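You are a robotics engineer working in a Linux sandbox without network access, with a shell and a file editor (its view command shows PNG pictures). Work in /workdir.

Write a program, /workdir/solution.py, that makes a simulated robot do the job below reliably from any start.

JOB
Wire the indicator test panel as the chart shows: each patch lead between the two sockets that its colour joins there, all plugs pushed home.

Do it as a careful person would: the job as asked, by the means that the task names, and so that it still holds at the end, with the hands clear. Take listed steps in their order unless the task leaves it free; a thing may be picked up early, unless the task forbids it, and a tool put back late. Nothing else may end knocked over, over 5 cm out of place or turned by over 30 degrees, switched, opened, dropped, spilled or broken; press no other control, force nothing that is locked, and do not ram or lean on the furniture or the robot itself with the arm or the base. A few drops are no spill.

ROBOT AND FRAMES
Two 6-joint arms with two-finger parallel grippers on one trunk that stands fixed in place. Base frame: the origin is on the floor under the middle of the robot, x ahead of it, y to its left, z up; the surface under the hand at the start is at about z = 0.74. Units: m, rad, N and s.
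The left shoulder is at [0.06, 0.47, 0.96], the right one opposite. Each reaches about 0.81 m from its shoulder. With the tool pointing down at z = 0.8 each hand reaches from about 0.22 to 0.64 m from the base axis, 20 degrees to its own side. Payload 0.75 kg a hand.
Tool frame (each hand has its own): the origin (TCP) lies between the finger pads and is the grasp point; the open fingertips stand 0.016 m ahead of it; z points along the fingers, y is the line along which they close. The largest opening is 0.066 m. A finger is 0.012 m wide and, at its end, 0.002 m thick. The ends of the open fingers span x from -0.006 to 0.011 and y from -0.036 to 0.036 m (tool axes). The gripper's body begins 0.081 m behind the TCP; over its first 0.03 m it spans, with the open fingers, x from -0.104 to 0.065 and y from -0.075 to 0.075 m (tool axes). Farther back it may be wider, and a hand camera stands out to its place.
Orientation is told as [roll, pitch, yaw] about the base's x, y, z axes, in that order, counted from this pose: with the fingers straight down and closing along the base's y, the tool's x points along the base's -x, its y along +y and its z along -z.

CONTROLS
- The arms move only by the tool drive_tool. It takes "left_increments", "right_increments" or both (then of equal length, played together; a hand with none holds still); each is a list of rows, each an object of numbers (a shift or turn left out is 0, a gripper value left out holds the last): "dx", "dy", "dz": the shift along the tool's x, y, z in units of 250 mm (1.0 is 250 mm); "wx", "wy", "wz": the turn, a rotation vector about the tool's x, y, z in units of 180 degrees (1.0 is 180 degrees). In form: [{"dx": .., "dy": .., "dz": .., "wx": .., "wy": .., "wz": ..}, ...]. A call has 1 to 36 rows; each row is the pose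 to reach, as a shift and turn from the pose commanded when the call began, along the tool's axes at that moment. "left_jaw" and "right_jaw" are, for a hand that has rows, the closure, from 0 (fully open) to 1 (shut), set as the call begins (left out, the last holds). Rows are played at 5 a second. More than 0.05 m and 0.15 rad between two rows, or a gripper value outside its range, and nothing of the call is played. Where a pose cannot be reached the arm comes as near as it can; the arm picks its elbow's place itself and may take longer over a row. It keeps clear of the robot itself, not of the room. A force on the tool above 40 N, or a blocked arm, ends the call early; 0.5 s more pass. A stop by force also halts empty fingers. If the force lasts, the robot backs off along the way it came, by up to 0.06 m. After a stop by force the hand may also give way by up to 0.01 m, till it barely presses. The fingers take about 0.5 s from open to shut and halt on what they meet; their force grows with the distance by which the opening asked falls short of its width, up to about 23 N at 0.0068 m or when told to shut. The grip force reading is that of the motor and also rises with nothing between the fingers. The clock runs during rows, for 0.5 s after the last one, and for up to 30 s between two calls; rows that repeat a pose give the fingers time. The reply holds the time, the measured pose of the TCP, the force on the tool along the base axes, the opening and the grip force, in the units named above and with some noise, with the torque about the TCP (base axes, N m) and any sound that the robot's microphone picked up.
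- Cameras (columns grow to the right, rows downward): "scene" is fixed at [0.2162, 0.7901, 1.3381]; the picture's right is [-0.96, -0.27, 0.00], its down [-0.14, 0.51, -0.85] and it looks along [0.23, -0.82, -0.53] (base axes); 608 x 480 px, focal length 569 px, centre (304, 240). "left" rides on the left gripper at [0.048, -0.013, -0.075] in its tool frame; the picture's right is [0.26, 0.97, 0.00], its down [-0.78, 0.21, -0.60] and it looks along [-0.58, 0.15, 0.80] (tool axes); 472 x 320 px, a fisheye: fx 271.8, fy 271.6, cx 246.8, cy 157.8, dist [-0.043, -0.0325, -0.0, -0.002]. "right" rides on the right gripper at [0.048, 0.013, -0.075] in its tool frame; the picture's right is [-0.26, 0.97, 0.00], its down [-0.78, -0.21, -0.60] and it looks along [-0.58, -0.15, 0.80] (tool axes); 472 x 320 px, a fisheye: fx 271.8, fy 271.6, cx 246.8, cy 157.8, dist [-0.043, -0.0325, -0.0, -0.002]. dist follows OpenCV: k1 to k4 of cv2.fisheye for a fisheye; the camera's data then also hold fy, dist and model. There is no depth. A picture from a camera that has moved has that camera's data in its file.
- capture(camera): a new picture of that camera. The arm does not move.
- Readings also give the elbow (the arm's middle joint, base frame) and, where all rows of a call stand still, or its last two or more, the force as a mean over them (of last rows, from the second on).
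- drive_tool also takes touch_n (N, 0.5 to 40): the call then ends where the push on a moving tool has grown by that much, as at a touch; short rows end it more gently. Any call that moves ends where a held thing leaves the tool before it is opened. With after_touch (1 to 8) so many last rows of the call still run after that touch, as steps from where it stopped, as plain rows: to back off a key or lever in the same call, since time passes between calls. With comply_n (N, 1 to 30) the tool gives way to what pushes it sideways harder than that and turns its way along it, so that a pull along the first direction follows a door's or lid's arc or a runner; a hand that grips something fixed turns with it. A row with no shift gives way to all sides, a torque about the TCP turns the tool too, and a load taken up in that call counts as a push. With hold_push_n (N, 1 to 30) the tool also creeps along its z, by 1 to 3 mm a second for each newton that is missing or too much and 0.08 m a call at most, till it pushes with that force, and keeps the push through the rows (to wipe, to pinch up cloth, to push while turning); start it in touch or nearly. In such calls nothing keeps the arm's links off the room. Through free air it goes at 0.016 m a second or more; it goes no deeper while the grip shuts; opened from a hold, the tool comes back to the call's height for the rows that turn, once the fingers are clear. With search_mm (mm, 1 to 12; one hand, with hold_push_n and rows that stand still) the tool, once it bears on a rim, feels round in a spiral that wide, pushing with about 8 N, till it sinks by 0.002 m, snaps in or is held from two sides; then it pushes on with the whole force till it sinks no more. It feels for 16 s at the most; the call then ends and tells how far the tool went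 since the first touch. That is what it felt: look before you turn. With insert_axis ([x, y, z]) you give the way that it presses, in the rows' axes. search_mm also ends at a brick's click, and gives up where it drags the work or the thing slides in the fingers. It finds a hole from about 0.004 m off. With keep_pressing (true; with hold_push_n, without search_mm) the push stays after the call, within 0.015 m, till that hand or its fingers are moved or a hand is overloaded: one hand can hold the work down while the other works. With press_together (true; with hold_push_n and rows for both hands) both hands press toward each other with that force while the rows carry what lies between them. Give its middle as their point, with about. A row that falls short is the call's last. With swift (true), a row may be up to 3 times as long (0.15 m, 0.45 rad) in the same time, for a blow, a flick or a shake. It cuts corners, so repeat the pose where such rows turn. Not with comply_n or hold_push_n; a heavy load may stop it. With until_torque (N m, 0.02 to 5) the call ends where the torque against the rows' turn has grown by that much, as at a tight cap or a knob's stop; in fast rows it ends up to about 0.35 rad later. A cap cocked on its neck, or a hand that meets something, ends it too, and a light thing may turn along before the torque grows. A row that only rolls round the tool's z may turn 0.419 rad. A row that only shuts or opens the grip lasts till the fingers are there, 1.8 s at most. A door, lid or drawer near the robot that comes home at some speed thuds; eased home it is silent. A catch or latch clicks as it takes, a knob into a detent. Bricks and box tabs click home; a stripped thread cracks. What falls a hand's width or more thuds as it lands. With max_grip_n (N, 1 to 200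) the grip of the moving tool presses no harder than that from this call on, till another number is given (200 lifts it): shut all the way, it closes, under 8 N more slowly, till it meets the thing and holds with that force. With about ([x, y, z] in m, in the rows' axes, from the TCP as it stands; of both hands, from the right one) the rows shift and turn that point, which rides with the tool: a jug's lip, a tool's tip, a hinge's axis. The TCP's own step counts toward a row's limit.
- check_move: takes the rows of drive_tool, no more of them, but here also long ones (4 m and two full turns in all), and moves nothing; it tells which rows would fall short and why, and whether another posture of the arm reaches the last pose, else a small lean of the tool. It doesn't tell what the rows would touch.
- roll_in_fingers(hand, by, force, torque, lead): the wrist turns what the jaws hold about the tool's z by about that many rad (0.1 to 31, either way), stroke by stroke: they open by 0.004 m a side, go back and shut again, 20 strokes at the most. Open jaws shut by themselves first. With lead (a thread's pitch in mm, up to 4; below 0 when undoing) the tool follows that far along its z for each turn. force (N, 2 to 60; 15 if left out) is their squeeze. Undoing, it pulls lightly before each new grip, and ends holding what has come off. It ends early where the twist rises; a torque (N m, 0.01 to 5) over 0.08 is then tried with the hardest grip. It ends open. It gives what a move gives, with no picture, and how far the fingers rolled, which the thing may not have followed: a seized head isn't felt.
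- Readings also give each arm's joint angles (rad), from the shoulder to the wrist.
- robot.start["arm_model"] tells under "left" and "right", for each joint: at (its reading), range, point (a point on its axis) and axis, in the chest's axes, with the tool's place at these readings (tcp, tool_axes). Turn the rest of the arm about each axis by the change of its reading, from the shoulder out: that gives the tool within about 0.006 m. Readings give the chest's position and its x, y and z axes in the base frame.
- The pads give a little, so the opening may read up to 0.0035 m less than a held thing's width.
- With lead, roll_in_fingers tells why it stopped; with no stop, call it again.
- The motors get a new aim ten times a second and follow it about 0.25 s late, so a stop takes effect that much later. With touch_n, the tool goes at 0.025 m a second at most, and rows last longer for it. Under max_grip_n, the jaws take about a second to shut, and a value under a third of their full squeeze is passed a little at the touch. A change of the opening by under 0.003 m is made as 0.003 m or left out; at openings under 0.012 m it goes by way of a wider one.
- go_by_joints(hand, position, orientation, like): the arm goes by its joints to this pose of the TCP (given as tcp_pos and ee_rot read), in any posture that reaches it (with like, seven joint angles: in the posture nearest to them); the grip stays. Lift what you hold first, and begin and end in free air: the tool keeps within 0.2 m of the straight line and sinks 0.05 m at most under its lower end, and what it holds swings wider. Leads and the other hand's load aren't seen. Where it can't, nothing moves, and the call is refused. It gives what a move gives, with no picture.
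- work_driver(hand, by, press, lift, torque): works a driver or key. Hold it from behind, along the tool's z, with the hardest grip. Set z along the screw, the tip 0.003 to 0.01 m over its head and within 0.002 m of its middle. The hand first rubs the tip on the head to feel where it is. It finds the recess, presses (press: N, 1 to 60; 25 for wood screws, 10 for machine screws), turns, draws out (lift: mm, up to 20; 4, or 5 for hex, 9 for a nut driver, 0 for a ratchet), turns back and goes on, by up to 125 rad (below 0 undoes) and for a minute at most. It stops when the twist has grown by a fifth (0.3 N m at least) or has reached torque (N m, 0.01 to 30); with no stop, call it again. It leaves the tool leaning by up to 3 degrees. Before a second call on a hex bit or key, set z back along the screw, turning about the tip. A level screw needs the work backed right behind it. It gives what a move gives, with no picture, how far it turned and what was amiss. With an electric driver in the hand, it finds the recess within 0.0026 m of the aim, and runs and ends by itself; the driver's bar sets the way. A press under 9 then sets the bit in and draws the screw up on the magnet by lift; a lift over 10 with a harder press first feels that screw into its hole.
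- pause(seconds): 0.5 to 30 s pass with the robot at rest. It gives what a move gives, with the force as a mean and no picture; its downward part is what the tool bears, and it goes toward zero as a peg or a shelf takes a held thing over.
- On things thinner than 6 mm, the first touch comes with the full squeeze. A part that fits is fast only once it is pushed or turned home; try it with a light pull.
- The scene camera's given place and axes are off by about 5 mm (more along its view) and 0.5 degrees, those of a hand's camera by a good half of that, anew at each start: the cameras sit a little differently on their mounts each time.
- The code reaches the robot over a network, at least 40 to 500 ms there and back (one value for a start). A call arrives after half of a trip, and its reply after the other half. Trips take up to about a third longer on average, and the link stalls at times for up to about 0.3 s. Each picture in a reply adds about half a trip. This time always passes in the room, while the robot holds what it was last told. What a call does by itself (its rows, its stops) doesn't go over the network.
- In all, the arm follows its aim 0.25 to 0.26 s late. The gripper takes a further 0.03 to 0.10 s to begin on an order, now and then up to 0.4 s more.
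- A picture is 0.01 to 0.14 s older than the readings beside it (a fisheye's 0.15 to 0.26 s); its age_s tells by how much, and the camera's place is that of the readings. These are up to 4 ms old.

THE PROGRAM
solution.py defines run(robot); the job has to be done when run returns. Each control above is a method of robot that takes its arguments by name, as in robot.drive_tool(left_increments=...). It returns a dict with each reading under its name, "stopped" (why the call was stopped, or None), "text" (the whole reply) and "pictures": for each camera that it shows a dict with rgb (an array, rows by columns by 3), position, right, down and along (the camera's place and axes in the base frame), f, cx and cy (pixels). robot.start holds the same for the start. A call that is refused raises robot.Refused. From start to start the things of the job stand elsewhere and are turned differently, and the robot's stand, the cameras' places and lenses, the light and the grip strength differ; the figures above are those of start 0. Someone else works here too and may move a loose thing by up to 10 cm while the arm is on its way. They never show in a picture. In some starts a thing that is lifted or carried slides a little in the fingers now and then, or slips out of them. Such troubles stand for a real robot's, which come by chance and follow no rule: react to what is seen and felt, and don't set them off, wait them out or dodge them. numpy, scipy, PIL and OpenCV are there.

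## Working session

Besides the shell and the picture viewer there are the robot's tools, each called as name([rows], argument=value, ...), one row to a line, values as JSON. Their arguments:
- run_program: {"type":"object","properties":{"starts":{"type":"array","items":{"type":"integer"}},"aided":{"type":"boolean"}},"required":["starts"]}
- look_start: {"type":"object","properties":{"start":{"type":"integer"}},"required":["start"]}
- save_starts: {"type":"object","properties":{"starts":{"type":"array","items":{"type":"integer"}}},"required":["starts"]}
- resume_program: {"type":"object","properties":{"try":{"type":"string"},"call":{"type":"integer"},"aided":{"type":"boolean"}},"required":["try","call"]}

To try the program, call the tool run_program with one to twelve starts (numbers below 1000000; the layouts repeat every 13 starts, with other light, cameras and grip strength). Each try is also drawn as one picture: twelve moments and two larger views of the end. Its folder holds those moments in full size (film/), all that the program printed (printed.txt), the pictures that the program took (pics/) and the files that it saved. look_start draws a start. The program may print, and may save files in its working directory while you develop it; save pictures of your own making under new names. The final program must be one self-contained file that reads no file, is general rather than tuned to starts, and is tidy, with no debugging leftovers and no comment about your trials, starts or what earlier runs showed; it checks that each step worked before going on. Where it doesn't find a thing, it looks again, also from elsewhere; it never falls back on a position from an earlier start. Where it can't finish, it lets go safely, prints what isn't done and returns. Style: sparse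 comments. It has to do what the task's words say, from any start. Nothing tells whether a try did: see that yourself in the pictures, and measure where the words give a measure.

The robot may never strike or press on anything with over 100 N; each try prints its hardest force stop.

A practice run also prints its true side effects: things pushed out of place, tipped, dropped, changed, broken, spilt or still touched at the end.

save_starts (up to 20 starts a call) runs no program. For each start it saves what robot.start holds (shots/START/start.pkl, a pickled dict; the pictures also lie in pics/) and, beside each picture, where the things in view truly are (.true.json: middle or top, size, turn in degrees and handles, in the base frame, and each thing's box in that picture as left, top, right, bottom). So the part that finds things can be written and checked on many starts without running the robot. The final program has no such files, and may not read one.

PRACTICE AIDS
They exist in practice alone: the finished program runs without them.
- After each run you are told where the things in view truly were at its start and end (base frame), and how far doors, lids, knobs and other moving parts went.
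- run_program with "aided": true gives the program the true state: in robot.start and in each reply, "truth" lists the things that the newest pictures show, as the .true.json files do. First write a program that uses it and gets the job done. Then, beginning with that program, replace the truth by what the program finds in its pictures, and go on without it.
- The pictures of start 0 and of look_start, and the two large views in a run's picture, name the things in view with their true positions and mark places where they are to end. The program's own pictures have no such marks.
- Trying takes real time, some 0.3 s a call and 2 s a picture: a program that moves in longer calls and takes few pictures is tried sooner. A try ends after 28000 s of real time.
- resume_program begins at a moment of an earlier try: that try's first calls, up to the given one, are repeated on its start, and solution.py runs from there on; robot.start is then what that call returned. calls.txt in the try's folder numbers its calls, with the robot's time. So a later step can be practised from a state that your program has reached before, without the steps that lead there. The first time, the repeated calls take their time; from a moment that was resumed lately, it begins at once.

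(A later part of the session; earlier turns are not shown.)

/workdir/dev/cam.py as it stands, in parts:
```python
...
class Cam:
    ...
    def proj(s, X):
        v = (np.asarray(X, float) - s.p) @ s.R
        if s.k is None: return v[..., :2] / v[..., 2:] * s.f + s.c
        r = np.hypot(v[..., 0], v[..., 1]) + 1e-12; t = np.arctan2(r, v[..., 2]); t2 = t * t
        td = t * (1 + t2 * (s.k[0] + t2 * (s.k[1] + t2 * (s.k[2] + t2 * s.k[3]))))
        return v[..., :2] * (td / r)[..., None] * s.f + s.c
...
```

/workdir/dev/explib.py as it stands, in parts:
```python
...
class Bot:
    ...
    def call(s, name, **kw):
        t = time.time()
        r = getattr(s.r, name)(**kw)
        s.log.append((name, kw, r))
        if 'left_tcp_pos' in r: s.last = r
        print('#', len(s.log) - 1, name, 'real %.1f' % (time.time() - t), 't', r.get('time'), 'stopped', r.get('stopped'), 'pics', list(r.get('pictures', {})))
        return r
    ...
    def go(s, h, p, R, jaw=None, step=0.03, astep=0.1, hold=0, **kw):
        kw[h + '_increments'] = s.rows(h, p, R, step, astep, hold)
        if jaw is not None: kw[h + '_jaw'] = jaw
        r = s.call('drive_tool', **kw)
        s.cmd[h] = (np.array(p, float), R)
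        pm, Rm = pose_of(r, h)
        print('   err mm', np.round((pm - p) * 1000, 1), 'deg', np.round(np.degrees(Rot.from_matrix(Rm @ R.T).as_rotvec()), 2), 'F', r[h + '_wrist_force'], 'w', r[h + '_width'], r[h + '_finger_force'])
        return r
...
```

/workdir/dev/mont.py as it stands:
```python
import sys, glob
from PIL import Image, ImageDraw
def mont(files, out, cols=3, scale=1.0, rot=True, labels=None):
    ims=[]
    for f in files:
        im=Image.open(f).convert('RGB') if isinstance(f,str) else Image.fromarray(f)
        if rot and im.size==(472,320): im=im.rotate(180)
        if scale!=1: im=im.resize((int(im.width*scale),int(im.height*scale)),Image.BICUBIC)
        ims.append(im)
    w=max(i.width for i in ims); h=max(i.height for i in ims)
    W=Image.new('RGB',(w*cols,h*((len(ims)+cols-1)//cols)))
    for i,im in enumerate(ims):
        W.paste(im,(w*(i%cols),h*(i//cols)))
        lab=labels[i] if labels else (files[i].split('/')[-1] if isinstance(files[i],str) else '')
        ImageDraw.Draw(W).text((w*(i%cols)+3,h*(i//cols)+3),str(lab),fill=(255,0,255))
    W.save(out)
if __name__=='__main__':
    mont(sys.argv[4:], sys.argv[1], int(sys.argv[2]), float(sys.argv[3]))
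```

run_program(starts=[1,2,4,5,9,10], aided=true)

```text
start 1: the program ran to its end; ended at 68 s after 53 calls; force stops 0; side effects: none; picture: runs/003_start1/film.png
truly, at the start (base frame, m): red patch lead middle [0.313, 0.061, 0.742]; red banana plug middle [0.438, 0.111, 0.746], turned 101.0 degrees; red banana plug middle [0.447, 0.06, 0.746], turned 101.0 degrees; yellow patch lead middle [0.296, -0.15, 0.743]; yellow banana plug middle [0.41, -0.08, 0.746], turned 109.0 degrees; yellow banana plug middle [0.429, -0.128, 0.746], turned 111.0 degrees; black patch lead middle [0.372, 0.348, 0.742]; black banana plug middle [0.5, 0.305, 0.746], turned 60.0 degrees; black banana plug middle [0.474, 0.26, 0.746], turned 60.0 degrees; green patch lead middle [0.362, -0.095, 0.742]; green banana plug middle [0.479, -0.028, 0.746], turned 109.0 degrees; green banana plug middle [0.496, -0.077, 0.746], turned 109.0 degrees
truly, at the end (base frame, m): red patch lead middle [0.313, 0.061, 0.742]; red banana plug middle [0.438, 0.111, 0.746], turned 101.0 degrees; red banana plug middle [0.447, 0.06, 0.746], turned 101.0 degrees; yellow patch lead middle [0.296, -0.15, 0.743]; yellow banana plug middle [0.41, -0.08, 0.746], turned 109.0 degrees; yellow banana plug middle [0.429, -0.128, 0.746], turned 111.0 degrees; black patch lead middle [0.372, 0.348, 0.742]; black banana plug middle [0.5, 0.305, 0.746], turned 60.0 degrees; black banana plug middle [0.474, 0.26, 0.746], turned 60.0 degrees; green patch lead middle [0.362, -0.095, 0.742]; green banana plug middle [0.479, -0.028, 0.746], turned 109.0 degrees; green banana plug middle [0.496, -0.077, 0.746], turned 109.0 degrees
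 -2.3 -1.7] deg [-0.76  0.52  0.13] F [6.3, -4.7, 1.2] w 0.066 0.1
# 29 drive_tool real 0.9 t 38.5 stopped None pics []
   err mm [-1.8 -2.   0.8] deg [ 0.51 -0.43 -0.14] F [-6.5, -7.4, -5.1] w 0.066 0.0
# 30 capture real 0.6 t None stopped None pics ['right']
# 31 drive_tool real 0.8 t 40.7 stopped None pics []
   err mm [1.3 1.2 7.7] deg [ 1.02 -0.69  0.09] F [1.5, 0.1, 5.3] w 0.066 0.0
# 32 capture real 0.6 t None stopped None pics ['right']
# 33 drive_tool real 1.2 t 43.7 stopped None pics []
   err mm [ 0.5 -2.6  3.5] deg [ 0.23 -0.5  -0.09] F [-6.6, -12.7, -2.4] w 0.066 0.0
# 34 capture real 0.7 t None stopped None pics ['right']
# 35 drive_tool real 0.8 t 46.0 stopped None pics []
   err mm [0.2 3.4 9.2] deg [ 0.75 -0.4   0.16] F [1.3, 3.3, 3.8] w 0.066 0.0
# 36 capture real 0.5 t None stopped None pics ['right']
# 37 drive_tool real 0.7 t 48.3 stopped None pics []
   err mm [-2.  -0.6  3.6] deg [-0.05 -0.13 -0.19] F [-7.9, -7.4, 2.2] w 0.066 0.0
# 38 capture real 0.5 t None stopped None pics ['right']
# 39 drive_tool real 0.8 t 50.6 stopped None pics []
   err mm [0.1 4.2 0.3] deg [ 0.65  0.   -0.05] F [5.1, 5.3, -2.1] w 0.066 0.1
# 40 capture real 0.5 t None stopped None pics ['right']
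# 41 drive_tool real 0.8 t 52.8 stopped None pics []
   err mm [-3.2  1.3 -9.7] deg [-0.16  1.09 -0.34] F [9.3, 8.1, -5.2] w 0.066 0.0
# 42 capture real 0.5 t None stopped None pics ['right']
# 43 drive_tool real 1.0 t 55.5 stopped None pics []
   err mm [-0.4 -0.7 -6.7] deg [-0.65  0.9  -0.55] F [8.4, 7.2, -6.0] w 0.066 0.0
# 44 capture real 0.6 t None stopped None pics ['right']
# 45 drive_tool real 1.3 t 58.8 stopped None pics []
   err mm [-1.4  1.8  4.3] deg [ 0.47 -0.42  0.41] F [-9.6, -7.1, 1.8] w 0.066 0.1
# 46 capture real 0.6 t None stopped None pics ['right']
# 47 drive_tool real 0.7 t 60.8 stopped None pics []
   err mm [-0.6  1.7  4.5] deg [ 0.63 -0.36  0.11] F [-5.6, -2.6, 2.4] w 0.046 0.0
# 48 capture real 0.5 t None stopped None pics ['right']
# 49 drive_tool real 0.7 t 62.8 stopped None pics []
   err mm [-0.5  2.   4.6] deg [ 0.62 -0.3  -0.  ] F [-4.9, -2.5, 1.9] w 0.03 0.0
# 50 capture real 0.5 t None stopped None pics ['right']
# 51 drive_tool real 0.7 t 64.8 stopped None pics []
   err mm [-0.3  2.1  4.6] deg [ 0.73 -0.3   0.06] F [-4.3, -2.0, 2.0] w 0.013 0.0
# 52 capture real 0.5 t None stopped None pics ['right']
# 53 drive_tool real 1.1 t 67.8 stopped None pics []
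   err mm [ 1.1  4.3 -1.6] deg [0.65 0.17 0.06] F [6.3, 4.8, 1.4] w 0.066 0.1

start 2: the program ran to its end; ended at 54 s after 53 calls; force stops 0; side effects: none; picture: runs/003_start2/film.png
truly, at the start (base frame, m): red patch lead middle [0.292, 0.134, 0.742]; red banana plug middle [0.42, 0.177, 0.746], turned 97.0 degrees; red banana plug middle [0.426, 0.125, 0.746], turned 96.0 degrees; yellow patch lead middle [0.371, -0.143, 0.742]; yellow banana plug middle [0.504, -0.122, 0.746], turned 88.0 degrees; yellow banana plug middle [0.502, -0.174, 0.746], turned 88.0 degrees; black patch lead middle [0.344, 0.342, 0.742]; black banana plug middle [0.477, 0.363, 0.746], turned 88.0 degrees; black banana plug middle [0.475, 0.311, 0.746], turned 88.0 degrees; green patch lead middle [0.354, 0.073, 0.744]; green banana plug middle [0.486, 0.045, 0.746], turned 68.0 degrees; green banana plug middle [0.466, -0.003, 0.746], turned 67.0 degrees
truly, at the end (base frame, m): red patch lead middle [0.292, 0.134, 0.742]; red banana plug middle [0.42, 0.177, 0.746], turned 97.0 degrees; red banana plug middle [0.426, 0.125, 0.746], turned 96.0 degrees; yellow patch lead middle [0.371, -0.143, 0.742]; yellow banana plug middle [0.504, -0.122, 0.746], turned 88.0 degrees; yellow banana plug middle [0.502, -0.174, 0.746], turned 88.0 degrees; black patch lead middle [0.344, 0.342, 0.742]; black banana plug middle [0.477, 0.363, 0.746], turned 88.0 degrees; black banana plug middle [0.475, 0.311, 0.746], turned 88.0 degrees; green patch lead middle [0.354, 0.073, 0.744]; green banana plug middle [0.486, 0.045, 0.746], turned 68.0 degrees; green banana plug middle [0.466, -0.003, 0.746], turned 67.0 degrees
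deg [-0.    0.52  0.17] F [7.2, -5.0, 2.1] w 0.0659 0.1
# 29 drive_tool real 0.8 t 30.9 stopped None pics []
   err mm [-2.4 -2.6  1.6] deg [ 0.68 -0.03  0.  ] F [-6.9, -5.9, -4.8] w 0.0659 0.2
# 30 capture real 0.6 t None stopped None pics ['right']
# 31 drive_tool real 0.7 t 32.6 stopped None pics []
   err mm [0.6 0.6 7.4] deg [ 1.29 -0.23 -0.21] F [1.7, 1.5, 5.9] w 0.0659 0.0
# 32 capture real 0.4 t None stopped None pics ['right']
# 33 drive_tool real 1.0 t 35.1 stopped None pics []
   err mm [ 0.8 -2.   3. ] deg [ 0.28 -0.39 -0.09] F [-5.7, -12.7, -3.0] w 0.0659 0.1
# 34 capture real 0.5 t None stopped None pics ['right']
# 35 drive_tool real 0.7 t 37.0 stopped None pics []
   err mm [0.7 4.2 8.2] deg [ 0.91 -0.11  0.22] F [1.6, 3.3, 4.5] w 0.0659 0.1
# 36 capture real 0.4 t None stopped None pics ['right']
# 37 drive_tool real 0.7 t 38.6 stopped None pics []
   err mm [-2.4 -0.1  4.2] deg [ 0.18  0.08 -0.29] F [-8.2, -8.4, 3.3] w 0.0659 0.1
# 38 capture real 0.5 t None stopped None pics ['right']
# 39 drive_tool real 0.7 t 40.3 stopped None pics []
   err mm [-2.3  3.2 -2.3] deg [0.65 0.52 0.23] F [4.8, 4.3, -2.2] w 0.0659 0.1
# 40 capture real 0.5 t None stopped None pics ['right']
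# 41 drive_tool real 0.7 t 42.0 stopped None pics []
   err mm [-4.1  2.5 -9.8] deg [-0.22  1.21  0.15] F [9.2, 6.9, -5.2] w 0.0659 0.0
# 42 capture real 0.5 t None stopped None pics ['right']
# 43 drive_tool real 0.8 t 44.1 stopped None pics []
   err mm [-1.   0.5 -6.9] deg [-0.16  1.   -0.32] F [6.2, 5.9, -5.7] w 0.0659 0.1
# 44 capture real 0.5 t None stopped None pics ['right']
# 45 drive_tool real 1.3 t 47.0 stopped None pics []
   err mm [-1.3  1.   4.6] deg [ 0.73 -0.07  0.35] F [-9.5, -7.0, 1.7] w 0.0659 0.0
# 46 capture real 0.5 t None stopped None pics ['right']
# 47 drive_tool real 0.6 t 48.5 stopped None pics []
   err mm [-1.   1.3  4.7] deg [ 0.62 -0.13 -0.  ] F [-7.0, -5.3, 1.1] w 0.0459 0.1
# 48 capture real 0.5 t None stopped None pics ['right']
# 49 drive_tool real 0.6 t 50.0 stopped None pics []
   err mm [-0.5  1.8  4.7] deg [ 0.83 -0.07  0.13] F [-7.4, -5.4, 1.2] w 0.03 0.1
# 50 capture real 0.4 t None stopped None pics ['right']
# 51 drive_tool real 0.8 t 51.9 stopped None pics []
   err mm [-0.1  1.9  4.8] deg [ 0.83 -0.19  0.13] F [-7.1, -5.2, 2.0] w 0.013 0.1
# 52 capture real 0.4 t None stopped None pics ['right']
# 53 drive_tool real 1.0 t 54.3 stopped None pics []
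   err mm [ 2.1  3.8 -0.5] deg [1.13 0.52 0.12] F [7.0, 4.8, 2.3] w 0.0659 0.0

start 4: the program ran to its end; ended at 65 s after 53 calls; force stops 0; side effects: none; picture: runs/003_start4/film.png
truly, at the start (base frame, m): red patch lead middle [0.317, 0.243, 0.742]; red banana plug middle [0.448, 0.212, 0.746], turned 64.0 degrees; red banana plug middle [0.427, 0.165, 0.746], turned 64.0 degrees; yellow patch lead middle [0.314, -0.017, 0.742]; yellow banana plug middle [0.448, -0.032, 0.746], turned 73.0 degrees; yellow banana plug middle [0.432, -0.082, 0.746], turned 72.0 degrees; black patch lead middle [0.309, 0.346, 0.742]; black banana plug middle [0.45, 0.337, 0.746], turned 83.0 degrees; black banana plug middle [0.423, 0.291, 0.746], turned 76.0 degrees; green patch lead middle [0.312, 0.095, 0.742]; green banana plug middle [0.447, 0.092, 0.746], turned 78.0 degrees; green banana plug middle [0.436, 0.041, 0.746], turned 78.0 degrees
truly, at the end (base frame, m): red patch lead middle [0.317, 0.243, 0.742]; red banana plug middle [0.448, 0.212, 0.746], turned 64.0 degrees; red banana plug middle [0.427, 0.165, 0.746], turned 64.0 degrees; yellow patch lead middle [0.314, -0.017, 0.742]; yellow banana plug middle [0.448, -0.032, 0.746], turned 73.0 degrees; yellow banana plug middle [0.432, -0.082, 0.746], turned 72.0 degrees; black patch lead middle [0.309, 0.346, 0.742]; black banana plug middle [0.45, 0.337, 0.746], turned 83.0 degrees; black banana plug middle [0.423, 0.291, 0.746], turned 76.0 degrees; green patch lead middle [0.312, 0.095, 0.742]; green banana plug middle [0.447, 0.092, 0.746], turned 78.0 degrees; green banana plug middle [0.436, 0.041, 0.746], turned 78.0 degrees
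 -3.2 -0.9] deg [-0.22  0.29 -0.02] F [5.8, -4.6, 2.2] w 0.066 0.1
# 29 drive_tool real 0.8 t 37.3 stopped None pics []
   err mm [-2.2 -2.7  2.7] deg [ 0.79 -0.31 -0.03] F [-5.6, -7.1, -4.6] w 0.066 0.0
# 30 capture real 0.5 t None stopped None pics ['right']
# 31 drive_tool real 0.8 t 39.3 stopped None pics []
   err mm [1.  0.7 8.4] deg [ 1.23 -0.57  0.06] F [2.2, 1.1, 5.7] w 0.066 0.1
# 32 capture real 0.5 t None stopped None pics ['right']
# 33 drive_tool real 1.2 t 42.3 stopped None pics []
   err mm [ 1.  -2.2  4.7] deg [ 0.51 -0.85 -0.18] F [-6.3, -11.5, -3.4] w 0.066 0.1
# 34 capture real 0.5 t None stopped None pics ['right']
# 35 drive_tool real 0.8 t 44.6 stopped None pics []
   err mm [0.8 3.5 9.5] deg [ 0.91 -0.51  0.17] F [1.8, 2.3, 4.4] w 0.066 0.1
# 36 capture real 0.5 t None stopped None pics ['right']
# 37 drive_tool real 0.7 t 46.7 stopped None pics []
   err mm [-2.2 -0.5  6.1] deg [ 0.29  0.07 -0.19] F [-7.1, -7.5, 3.6] w 0.066 0.1
# 38 capture real 0.5 t None stopped None pics ['right']
# 39 drive_tool real 0.8 t 48.8 stopped None pics []
   err mm [0.8 4.9 3. ] deg [ 0.75 -0.28 -0.01] F [3.7, 5.0, -0.1] w 0.066 0.1
# 40 capture real 0.5 t None stopped None pics ['right']
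# 41 drive_tool real 0.9 t 50.9 stopped None pics []
   err mm [-2.9  1.  -8.4] deg [-0.16  0.92 -0.34] F [7.9, 7.3, -5.3] w 0.066 0.0
# 42 capture real 0.5 t None stopped None pics ['right']
# 43 drive_tool real 1.0 t 53.4 stopped None pics []
   err mm [-0.9 -0.5 -6. ] deg [-0.31  0.93 -0.55] F [7.3, 6.9, -4.9] w 0.066 0.0
# 44 capture real 0.5 t None stopped None pics ['right']
# 45 drive_tool real 1.2 t 56.7 stopped None pics []
   err mm [-0.8  1.3  4.4] deg [ 0.63 -0.42  0.28] F [-9.9, -6.5, 1.4] w 0.066 0.0
# 46 capture real 0.6 t None stopped None pics ['right']
# 47 drive_tool real 0.6 t 58.7 stopped None pics []
   err mm [-0.6  1.4  4.5] deg [ 0.73 -0.3   0.35] F [-7.9, -6.4, 1.5] w 0.046 0.0
# 48 capture real 0.4 t None stopped None pics ['right']
# 49 drive_tool real 0.6 t 60.6 stopped None pics []
   err mm [-0.2  1.9  4.8] deg [ 0.83 -0.19  0.13] F [-7.4, -4.7, 2.7] w 0.03 0.0
# 50 capture real 0.5 t None stopped None pics ['right']
# 51 drive_tool real 0.6 t 62.3 stopped None pics []
   err mm [0.1 1.6 4.8] deg [ 0.62 -0.19  0.11] F [-9.0, -6.5, 1.9] w 0.013 0.0
# 52 capture real 0.5 t None stopped None pics ['right']
# 53 drive_tool real 1.1 t 65.3 stopped None pics []
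   err mm [ 0.9  2.6 -0.4] deg [ 0.92  0.4  -0.19] F [5.5, 5.1, 1.7] w 0.066 0.1

start 5: the program ran to its end; ended at 56 s after 53 calls; force stops 0; side effects: none; picture: runs/003_start5/film.png
truly, at the start (base frame, m): red patch lead middle [0.357, -0.034, 0.742]; red banana plug middle [0.485, 0.008, 0.746], turned 97.0 degrees; red banana plug middle [0.491, -0.044, 0.746], turned 97.0 degrees; yellow patch lead middle [0.367, -0.324, 0.742]; yellow banana plug middle [0.482, -0.253, 0.746], turned 110.0 degrees; yellow banana plug middle [0.5, -0.302, 0.746], turned 110.0 degrees; black patch lead middle [0.368, 0.125, 0.742]; black banana plug middle [0.501, 0.151, 0.746], turned 90.0 degrees; black banana plug middle [0.501, 0.099, 0.746], turned 90.0 degrees; green patch lead middle [0.348, -0.142, 0.742]; green banana plug middle [0.483, -0.146, 0.746], turned 77.0 degrees; green banana plug middle [0.471, -0.196, 0.746], turned 77.0 degrees
truly, at the end (base frame, m): red patch lead middle [0.357, -0.034, 0.742]; red banana plug middle [0.485, 0.008, 0.746], turned 97.0 degrees; red banana plug middle [0.491, -0.044, 0.746], turned 97.0 degrees; yellow patch lead middle [0.367, -0.324, 0.742]; yellow banana plug middle [0.482, -0.253, 0.746], turned 110.0 degrees; yellow banana plug middle [0.5, -0.302, 0.746], turned 110.0 degrees; black patch lead middle [0.368, 0.125, 0.742]; black banana plug middle [0.501, 0.151, 0.746], turned 90.0 degrees; black banana plug middle [0.501, 0.099, 0.746], turned 90.0 degrees; green patch lead middle [0.348, -0.142, 0.742]; green banana plug middle [0.483, -0.146, 0.746], turned 77.0 degrees; green banana plug middle [0.471, -0.196, 0.746], turned 77.0 degrees
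4.  -4.1 -0.2] deg [-0.75  0.17  0.01] F [7.1, -4.1, 2.7] w 0.066 0.1
# 29 drive_tool real 0.8 t 31.9 stopped None pics []
   err mm [-1.6 -2.3  1.1] deg [ 0.11 -0.6  -0.09] F [-5.2, -6.5, -3.2] w 0.066 0.2
# 30 capture real 0.4 t None stopped None pics ['right']
# 31 drive_tool real 0.7 t 33.6 stopped None pics []
   err mm [0.2 2.4 8.3] deg [ 0.81 -0.51  0.01] F [1.0, 0.2, 4.2] w 0.066 0.1
# 32 capture real 0.5 t None stopped None pics ['right']
# 33 drive_tool real 1.0 t 36.2 stopped None pics []
   err mm [ 0.6 -3.4  3.1] deg [ 0.   -0.61  0.  ] F [-6.8, -10.9, -1.6] w 0.066 0.1
# 34 capture real 0.6 t None stopped None pics ['right']
# 35 drive_tool real 0.8 t 38.1 stopped None pics []
   err mm [1.  2.1 8.9] deg [ 0.75 -0.4   0.22] F [0.7, 3.4, 3.6] w 0.066 0.1
# 36 capture real 0.5 t None stopped None pics ['right']
# 37 drive_tool real 0.7 t 39.8 stopped None pics []
   err mm [-2.6 -1.1  4.5] deg [-0.32 -0.1  -0.11] F [-7.6, -7.8, 3.1] w 0.066 0.1
# 38 capture real 0.5 t None stopped None pics ['right']
# 39 drive_tool real 0.7 t 41.6 stopped None pics []
   err mm [-0.9  2.4 -0.4] deg [ 0.21 -0.23 -0.04] F [4.8, 5.1, -1.5] w 0.066 0.1
# 40 capture real 0.5 t None stopped None pics ['right']
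# 41 drive_tool real 0.7 t 43.3 stopped None pics []
   err mm [ -3.9  -1.6 -10.6] deg [-0.65  0.92 -0.46] F [7.4, 8.1, -5.2] w 0.066 0.1
# 42 capture real 0.4 t None stopped None pics ['right']
# 43 drive_tool real 0.9 t 45.5 stopped None pics []
   err mm [-1.1 -1.1 -7.7] deg [-0.88  0.73 -0.13] F [6.7, 6.8, -5.1] w 0.066 0.1
# 44 capture real 0.5 t None stopped None pics ['right']
# 45 drive_tool real 1.2 t 48.5 stopped None pics []
   err mm [0.  0.4 4.2] deg [ 0.47 -0.65  0.3 ] F [-9.2, -5.8, 1.4] w 0.066 0.1
# 46 capture real 0.5 t None stopped None pics ['right']
# 47 drive_tool real 0.6 t 50.0 stopped None pics []
   err mm [0.2 0.7 4.2] deg [ 0.37 -0.42  0.29] F [-7.9, -5.2, 1.9] w 0.0459 0.0
# 48 capture real 0.4 t None stopped None pics ['right']
# 49 drive_tool real 0.6 t 51.5 stopped None pics []
   err mm [0.4 0.8 4.1] deg [ 0.26 -0.42 -0.01] F [-3.3, -1.2, 2.4] w 0.03 0.1
# 50 capture real 0.4 t None stopped None pics ['right']
# 51 drive_tool real 0.6 t 53.0 stopped None pics []
   err mm [0.7 0.7 4.2] deg [ 0.16 -0.42  0.04] F [-4.9, -4.3, 1.1] w 0.0129 0.1
# 52 capture real 0.4 t None stopped None pics ['right']
# 53 drive_tool real 1.1 t 55.6 stopped None pics []
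   err mm [-0.7  2.8 -0.8] deg [0.54 0.29 0.08] F [5.7, 4.5, 2.5] w 0.0657 0.1

start 9: the program ran to its end; ended at 62 s after 53 calls; force stops 0; side effects: none; picture: runs/003_start9/film.png
truly, at the start (base frame, m): red patch lead middle [0.273, -0.026, 0.743]; red banana plug middle [0.412, 0.028, 0.746], turned 108.0 degrees; red banana plug middle [0.393, -0.039, 0.746], turned 100.0 degrees; yellow patch lead middle [0.302, -0.225, 0.742]; yellow banana plug middle [0.427, -0.274, 0.746], turned 57.0 degrees; yellow banana plug middle [0.399, -0.318, 0.746], turned 57.0 degrees; black patch lead middle [0.276, 0.108, 0.742]; black banana plug middle [0.403, 0.154, 0.746], turned 99.0 degrees; black banana plug middle [0.411, 0.102, 0.746], turned 99.0 degrees; green patch lead middle [0.315, -0.115, 0.742]; green banana plug middle [0.449, -0.134, 0.746], turned 71.0 degrees; green banana plug middle [0.432, -0.183, 0.746], turned 71.0 degrees
truly, at the end (base frame, m): red patch lead middle [0.273, -0.026, 0.743]; red banana plug middle [0.412, 0.028, 0.746], turned 108.0 degrees; red banana plug middle [0.393, -0.039, 0.746], turned 100.0 degrees; yellow patch lead middle [0.302, -0.225, 0.742]; yellow banana plug middle [0.427, -0.274, 0.746], turned 57.0 degrees; yellow banana plug middle [0.399, -0.318, 0.746], turned 57.0 degrees; black patch lead middle [0.276, 0.108, 0.742]; black banana plug middle [0.403, 0.154, 0.746], turned 99.0 degrees; black banana plug middle [0.411, 0.102, 0.746], turned 99.0 degrees; green patch lead middle [0.315, -0.115, 0.742]; green banana plug middle [0.449, -0.134, 0.746], turned 71.0 degrees; green banana plug middle [0.432, -0.183, 0.746], turned 71.0 degrees
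] deg [-0.49  0.52  0.11] F [5.4, -4.9, 2.6] w 0.0659 0.0
# 29 drive_tool real 1.0 t 34.9 stopped None pics []
   err mm [-1.7 -0.7  3.1] deg [ 0.28 -0.2   0.05] F [-6.7, -6.7, -4.5] w 0.0659 0.0
# 30 capture real 0.5 t None stopped None pics ['right']
# 31 drive_tool real 0.8 t 36.9 stopped None pics []
   err mm [ 1.9 -0.6  6.2] deg [ 0.86 -0.29 -0.2 ] F [2.6, 0.4, 4.5] w 0.0659 0.1
# 32 capture real 0.6 t None stopped None pics ['right']
# 33 drive_tool real 1.1 t 39.7 stopped None pics []
   err mm [ 1.9 -3.3  2.1] deg [ 0.11 -0.39 -0.22] F [-5.4, -13.3, -2.2] w 0.0659 0.1
# 34 capture real 0.5 t None stopped None pics ['right']
# 35 drive_tool real 0.9 t 42.0 stopped None pics []
   err mm [3.1 4.4 7.9] deg [ 0.59 -0.45  0.22] F [1.0, 2.3, 3.9] w 0.0659 0.1
# 36 capture real 0.5 t None stopped None pics ['right']
# 37 drive_tool real 0.8 t 44.0 stopped None pics []
   err mm [-1.4  1.1  1.2] deg [-0.31  0.01 -0.11] F [-8.3, -7.9, 3.0] w 0.0659 0.2
# 38 capture real 0.5 t None stopped None pics ['right']
# 39 drive_tool real 0.8 t 46.0 stopped None pics []
   err mm [-0.9  4.4 -4. ] deg [-0.    0.23  0.11] F [4.5, 6.0, -1.9] w 0.0659 0.0
# 40 capture real 0.5 t None stopped None pics ['right']
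# 41 drive_tool real 0.7 t 47.9 stopped None pics []
   err mm [ -2.6   3.1 -10.8] deg [-0.87  1.21 -0.08] F [8.8, 8.7, -5.9] w 0.0659 0.0
# 42 capture real 0.5 t None stopped None pics ['right']
# 43 drive_tool real 0.9 t 50.2 stopped None pics []
   err mm [ 0.3 -0.7 -8.7] deg [-1.02  1.04 -0.25] F [8.7, 8.3, -5.3] w 0.0659 0.2
# 44 capture real 0.5 t None stopped None pics ['right']
# 45 drive_tool real 1.3 t 53.4 stopped None pics []
   err mm [0.  1.8 2.5] deg [ 0.26 -0.48  0.28] F [-10.2, -7.8, 2.2] w 0.0659 0.1
# 46 capture real 0.6 t None stopped None pics ['right']
# 47 drive_tool real 0.7 t 55.1 stopped None pics []
   err mm [0.8 2.1 2.6] deg [ 0.47 -0.36 -0.04] F [-5.8, -3.7, 2.1] w 0.046 0.0
# 48 capture real 0.6 t None stopped None pics ['right']
# 49 drive_tool real 0.6 t 56.9 stopped None pics []
   err mm [1.2 2.  2.4] deg [ 0.36 -0.36  0.12] F [-9.3, -6.0, 2.7] w 0.03 0.1
# 50 capture real 0.6 t None stopped None pics ['right']
# 51 drive_tool real 0.7 t 58.7 stopped None pics []
   err mm [1.4 2.2 2.5] deg [ 0.36 -0.36  0.12] F [-4.7, -3.4, 1.0] w 0.0129 0.1
# 52 capture real 0.6 t None stopped None pics ['right']
# 53 drive_tool real 1.1 t 61.4 stopped None pics []
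   err mm [0.  4.2 0.1] deg [ 0.54  0.29 -0.21] F [7.2, 5.5, 1.8] w 0.0659 0.1

start 10: the program ran to its end; ended at 63 s after 53 calls; force stops 0; side effects: none; picture: runs/003_start10/film.png
truly, at the start (base frame, m): red patch lead middle [0.331, 0.047, 0.745]; red banana plug middle [0.446, 0.132, 0.746], turned 117.0 degrees; red banana plug middle [0.451, 0.082, 0.747], turned 122.0 degrees; yellow patch lead middle [0.297, -0.076, 0.742]; yellow banana plug middle [0.428, -0.106, 0.746], turned 66.0 degrees; yellow banana plug middle [0.407, -0.154, 0.746], turned 66.0 degrees; black patch lead middle [0.282, 0.299, 0.742]; black banana plug middle [0.412, 0.264, 0.746], turned 64.0 degrees; black banana plug middle [0.39, 0.217, 0.746], turned 64.0 degrees; green patch lead middle [0.37, 0.05, 0.742]; green banana plug middle [0.497, 0.011, 0.746], turned 64.0 degrees; green banana plug middle [0.475, -0.036, 0.746], turned 62.0 degrees
truly, at the end (base frame, m): red patch lead middle [0.331, 0.047, 0.745]; red banana plug middle [0.446, 0.132, 0.746], turned 117.0 degrees; red banana plug middle [0.451, 0.082, 0.747], turned 122.0 degrees; yellow patch lead middle [0.297, -0.076, 0.742]; yellow banana plug middle [0.428, -0.106, 0.746], turned 66.0 degrees; yellow banana plug middle [0.407, -0.154, 0.746], turned 66.0 degrees; black patch lead middle [0.282, 0.299, 0.742]; black banana plug middle [0.412, 0.264, 0.746], turned 64.0 degrees; black banana plug middle [0.39, 0.217, 0.746], turned 64.0 degrees; green patch lead middle [0.37, 0.05, 0.742]; green banana plug middle [0.497, 0.011, 0.746], turned 64.0 degrees; green banana plug middle [0.475, -0.036, 0.746], turned 62.0 degrees
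] deg [-0.59  0.52 -0.1 ] F [6.9, -4.0, 1.8] w 0.0659 0.1
# 29 drive_tool real 0.8 t 35.5 stopped None pics []
   err mm [-1.3 -3.9  2.3] deg [ 0.68 -0.37 -0.16] F [-6.9, -6.6, -4.3] w 0.0659 0.1
# 30 capture real 0.5 t None stopped None pics ['right']
# 31 drive_tool real 0.7 t 37.5 stopped None pics []
   err mm [1.9 0.6 6.8] deg [ 1.23 -0.52 -0.35] F [1.2, 0.7, 5.7] w 0.0659 0.1
# 32 capture real 0.6 t None stopped None pics ['right']
# 33 drive_tool real 1.1 t 40.3 stopped None pics []
   err mm [ 1.4 -1.9  3.6] deg [ 0.4  -0.39 -0.25] F [-6.0, -10.9, -2.5] w 0.0659 0.0
# 34 capture real 0.5 t None stopped None pics ['right']
# 35 drive_tool real 0.8 t 42.5 stopped None pics []
   err mm [-0.4  3.8  7.8] deg [ 0.65 -0.17  0.12] F [1.4, 3.1, 3.4] w 0.0659 0.1
# 36 capture real 0.6 t None stopped None pics ['right']
# 37 drive_tool real 0.7 t 44.5 stopped None pics []
   err mm [-2.   0.5  5.2] deg [ 0.15 -0.26  0.17] F [-6.4, -6.2, 2.3] w 0.0659 0.0
# 38 capture real 0.5 t None stopped None pics ['right']
# 39 drive_tool real 0.7 t 46.5 stopped None pics []
   err mm [1.3 4.9 2.2] deg [ 0.59 -0.11  0.39] F [3.5, 4.1, -1.2] w 0.0659 0.0
# 40 capture real 0.5 t None stopped None pics ['right']
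# 41 drive_tool real 0.7 t 48.5 stopped None pics []
   err mm [-3.3  2.  -8.5] deg [-0.38  1.09  0.04] F [7.8, 7.7, -5.1] w 0.0659 0.2
# 42 capture real 0.5 t None stopped None pics ['right']
# 43 drive_tool real 0.9 t 50.9 stopped None pics []
   err mm [-0.1 -0.5 -7.1] deg [-0.66  0.77 -0.29] F [6.9, 6.8, -4.2] w 0.0659 0.1
# 44 capture real 0.5 t None stopped None pics ['right']
# 45 drive_tool real 1.3 t 54.1 stopped None pics []
   err mm [-0.4  2.2  3.9] deg [ 0.52 -0.36  0.56] F [-9.8, -5.7, 2.0] w 0.0659 0.1
# 46 capture real 0.5 t None stopped None pics ['right']
# 47 drive_tool real 0.7 t 55.9 stopped None pics []
   err mm [-0.1  2.4  4.2] deg [ 0.73 -0.19  0.18] F [-7.5, -4.8, 1.8] w 0.0459 0.1
# 48 capture real 0.4 t None stopped None pics ['right']
# 49 drive_tool real 0.6 t 57.7 stopped None pics []
   err mm [0.  2.1 4.2] deg [ 0.57 -0.07  0.31] F [-8.8, -6.4, 0.5] w 0.03 0.1
# 50 capture real 0.4 t None stopped None pics ['right']
# 51 drive_tool real 0.7 t 59.5 stopped None pics []
   err mm [0.5 2.  4.2] deg [ 0.57 -0.19  0.31] F [-2.5, -1.0, 2.2] w 0.0129 0.1
# 52 capture real 0.5 t None stopped None pics ['right']
# 53 drive_tool real 1.2 t 62.4 stopped None pics []
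   err mm [ 0.8  3.1 -0.9] deg [0.54 0.12 0.02] F [5.8, 4.8, 1.7] w 0.0659 0.0
```

```bash
cd /workdir; sed -i "s/        print('#', len/        plog('#', len/; s/        print('   err mm'/        plog('   err mm'/" dev/explib.py; cat >> dev/explib.py <<'EOF'
def plog(*a):
    with open('dbg.txt', 'a') as f: print(*a, file=f)
EOF
python3 dev/mont.py view/m.png 4 1.0 $(ls runs/003_start9/pics/*_left.png | tail -12)
```

```text
(no output)
```

View /workdir/view/m.png

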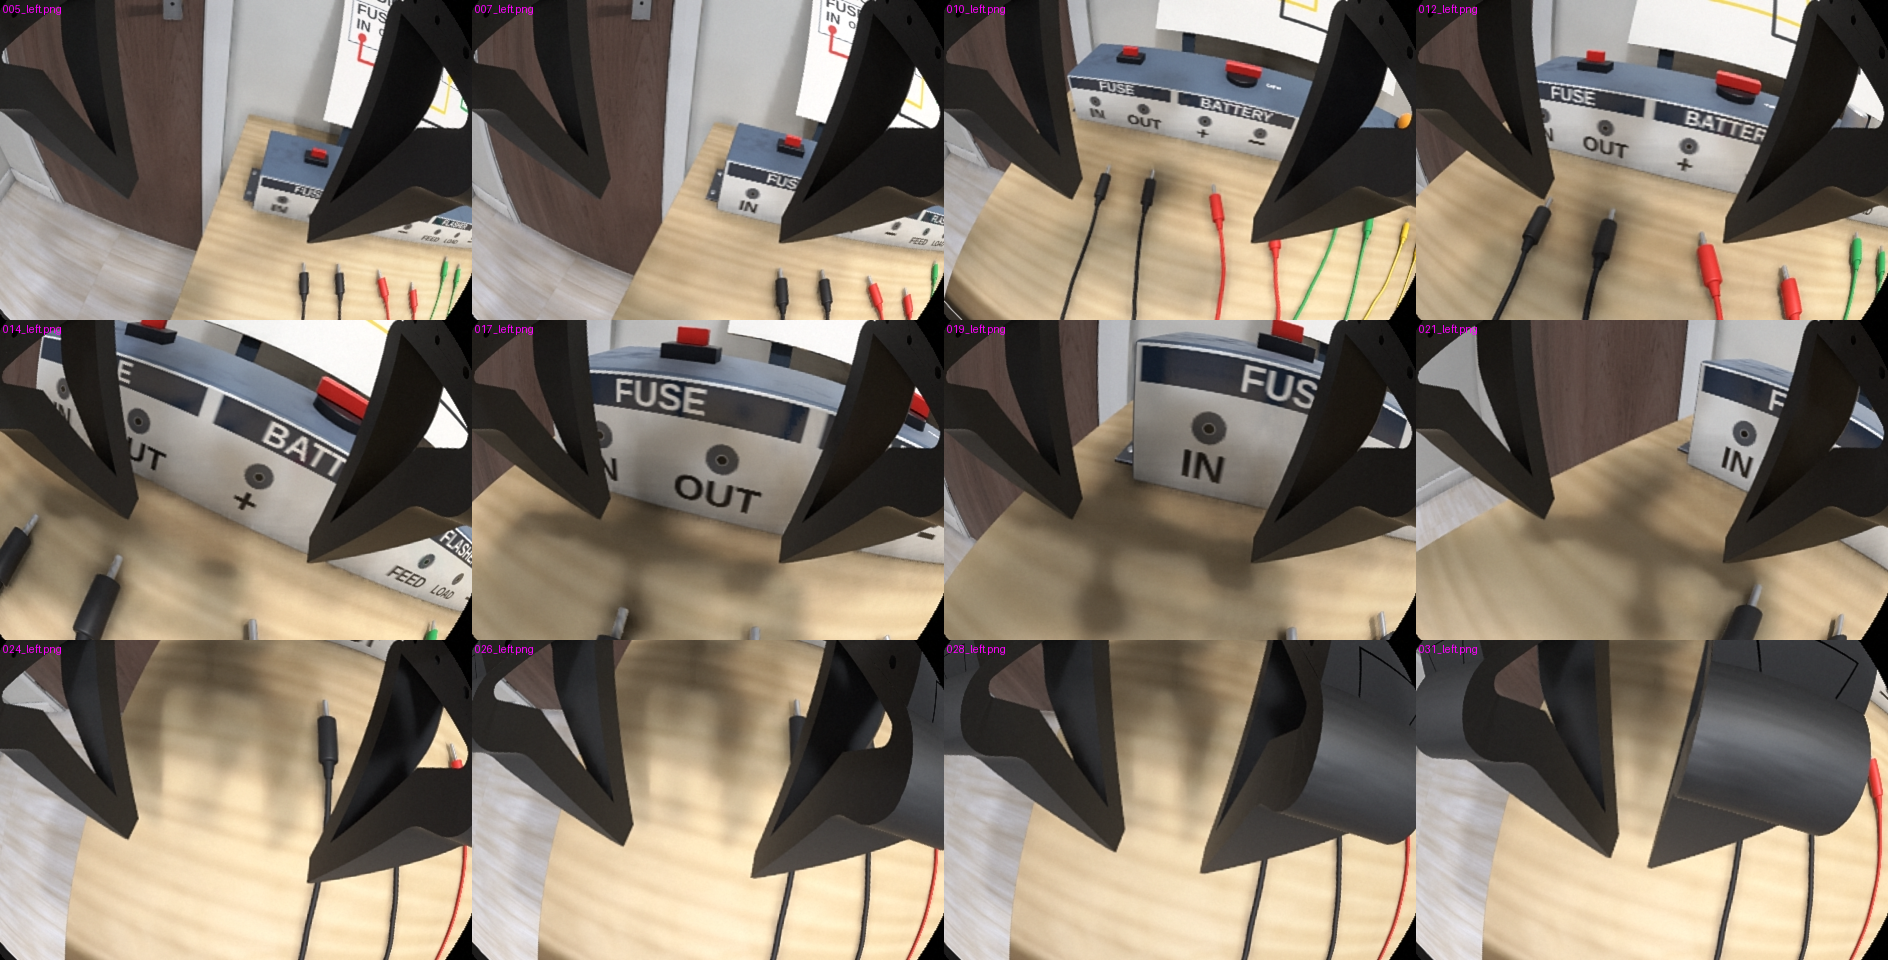

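```bash
cd /workdir; cat >> dev/cam.py <<'EOF'
from scipy.spatial.transform import Rotation as Rot
R0 = np.diag([-1.0, 1.0, -1.0])
def pose_of(r, h):
    return np.array(r[h + '_tcp_pos']), Rot.from_euler('xyz', r[h + '_ee_rot']).as_matrix() @ R0
def shots(path):
    log = pickle.load(open(path + '/log.pkl', 'rb')); last = None; out = []
    for name, kw, r in log:
        if 'left_tcp_pos' in r: last = r
        if name == 'capture':
            h = kw['camera']; out.append((h, r['pictures'][h], last, r.get('truth')))
    return out
EOF
python3 - <<'EOF'
import sys; sys.path.insert(0,'dev')
from cam import *
from mont import mont
np.set_printoptions(precision=4,suppress=True)
ims=[]
for s in (9,):
  for h in ('left','right'):
    S=[x for x in shots(f'runs/003_start{s}') if x[0]==h]
    for _,p,r,_t in S[-4:]:
        c=Cam(p); tp,tR=pose_of(r,h); w=r[h+'_width']
        print(h,tR.T@(c.p-tp), (tR.T@c.R).T.ravel())
        im=cv2.resize(np.clip((p['rgb']/255.)**0.5*255,0,255).astype(np.uint8),None,fx=3,fy=3,interpolation=cv2.INTER_CUBIC)
        for sy in (-1,1):
            for x,z in ((0.006,0.016),(-0.006,0.016),(0,0),(0.011,0.0),(-0.006,0)):
                uv=c.proj(tp+tR@[x,sy*w/2,z]); cv2.circle(im,tuple(int(round((a+.5)*3-.5)) for a in uv),3,(255,0,255) if z else (0,255,255),-1)
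        ims.append(im[::-1,::-1].copy())
mont([ims[0],ims[3],ims[4],ims[6]],'view/m.png',2,0.66)
EOF
```

```text
left [ 0.0477 -0.0128 -0.0754] [ 0.2578  0.9662 -0.0012 -0.7757  0.2062 -0.5964 -0.576   0.1547  0.8027]
left [ 0.0479 -0.0124 -0.0755] [ 0.2568  0.9665  0.     -0.7755  0.2061 -0.5967 -0.5767  0.1532  0.8024]
left [ 0.0478 -0.0126 -0.0755] [ 0.2572  0.9664 -0.0002 -0.7758  0.2063 -0.5963 -0.5762  0.1535  0.8028]
left [ 0.0479 -0.0126 -0.0755] [ 0.2576  0.9663 -0.0005 -0.7761  0.2066 -0.5958 -0.5756  0.1538  0.8032]
right [ 0.0482  0.0135 -0.0741] [-0.2537  0.9673  0.0002 -0.7766 -0.2036 -0.5962 -0.5767 -0.1514  0.8028]
right [ 0.0487  0.0135 -0.074 ] [-0.2533  0.9674  0.001  -0.7765 -0.2027 -0.5967 -0.577  -0.1519  0.8025]
right [ 0.0488  0.0134 -0.074 ] [-0.2546  0.9671 -0.0008 -0.7758 -0.2047 -0.5969 -0.5774 -0.1513  0.8024]
right [ 0.0487  0.0132 -0.0739] [-0.2541  0.9672  0.0001 -0.7756 -0.2037 -0.5975 -0.5779 -0.1519  0.8019]
```

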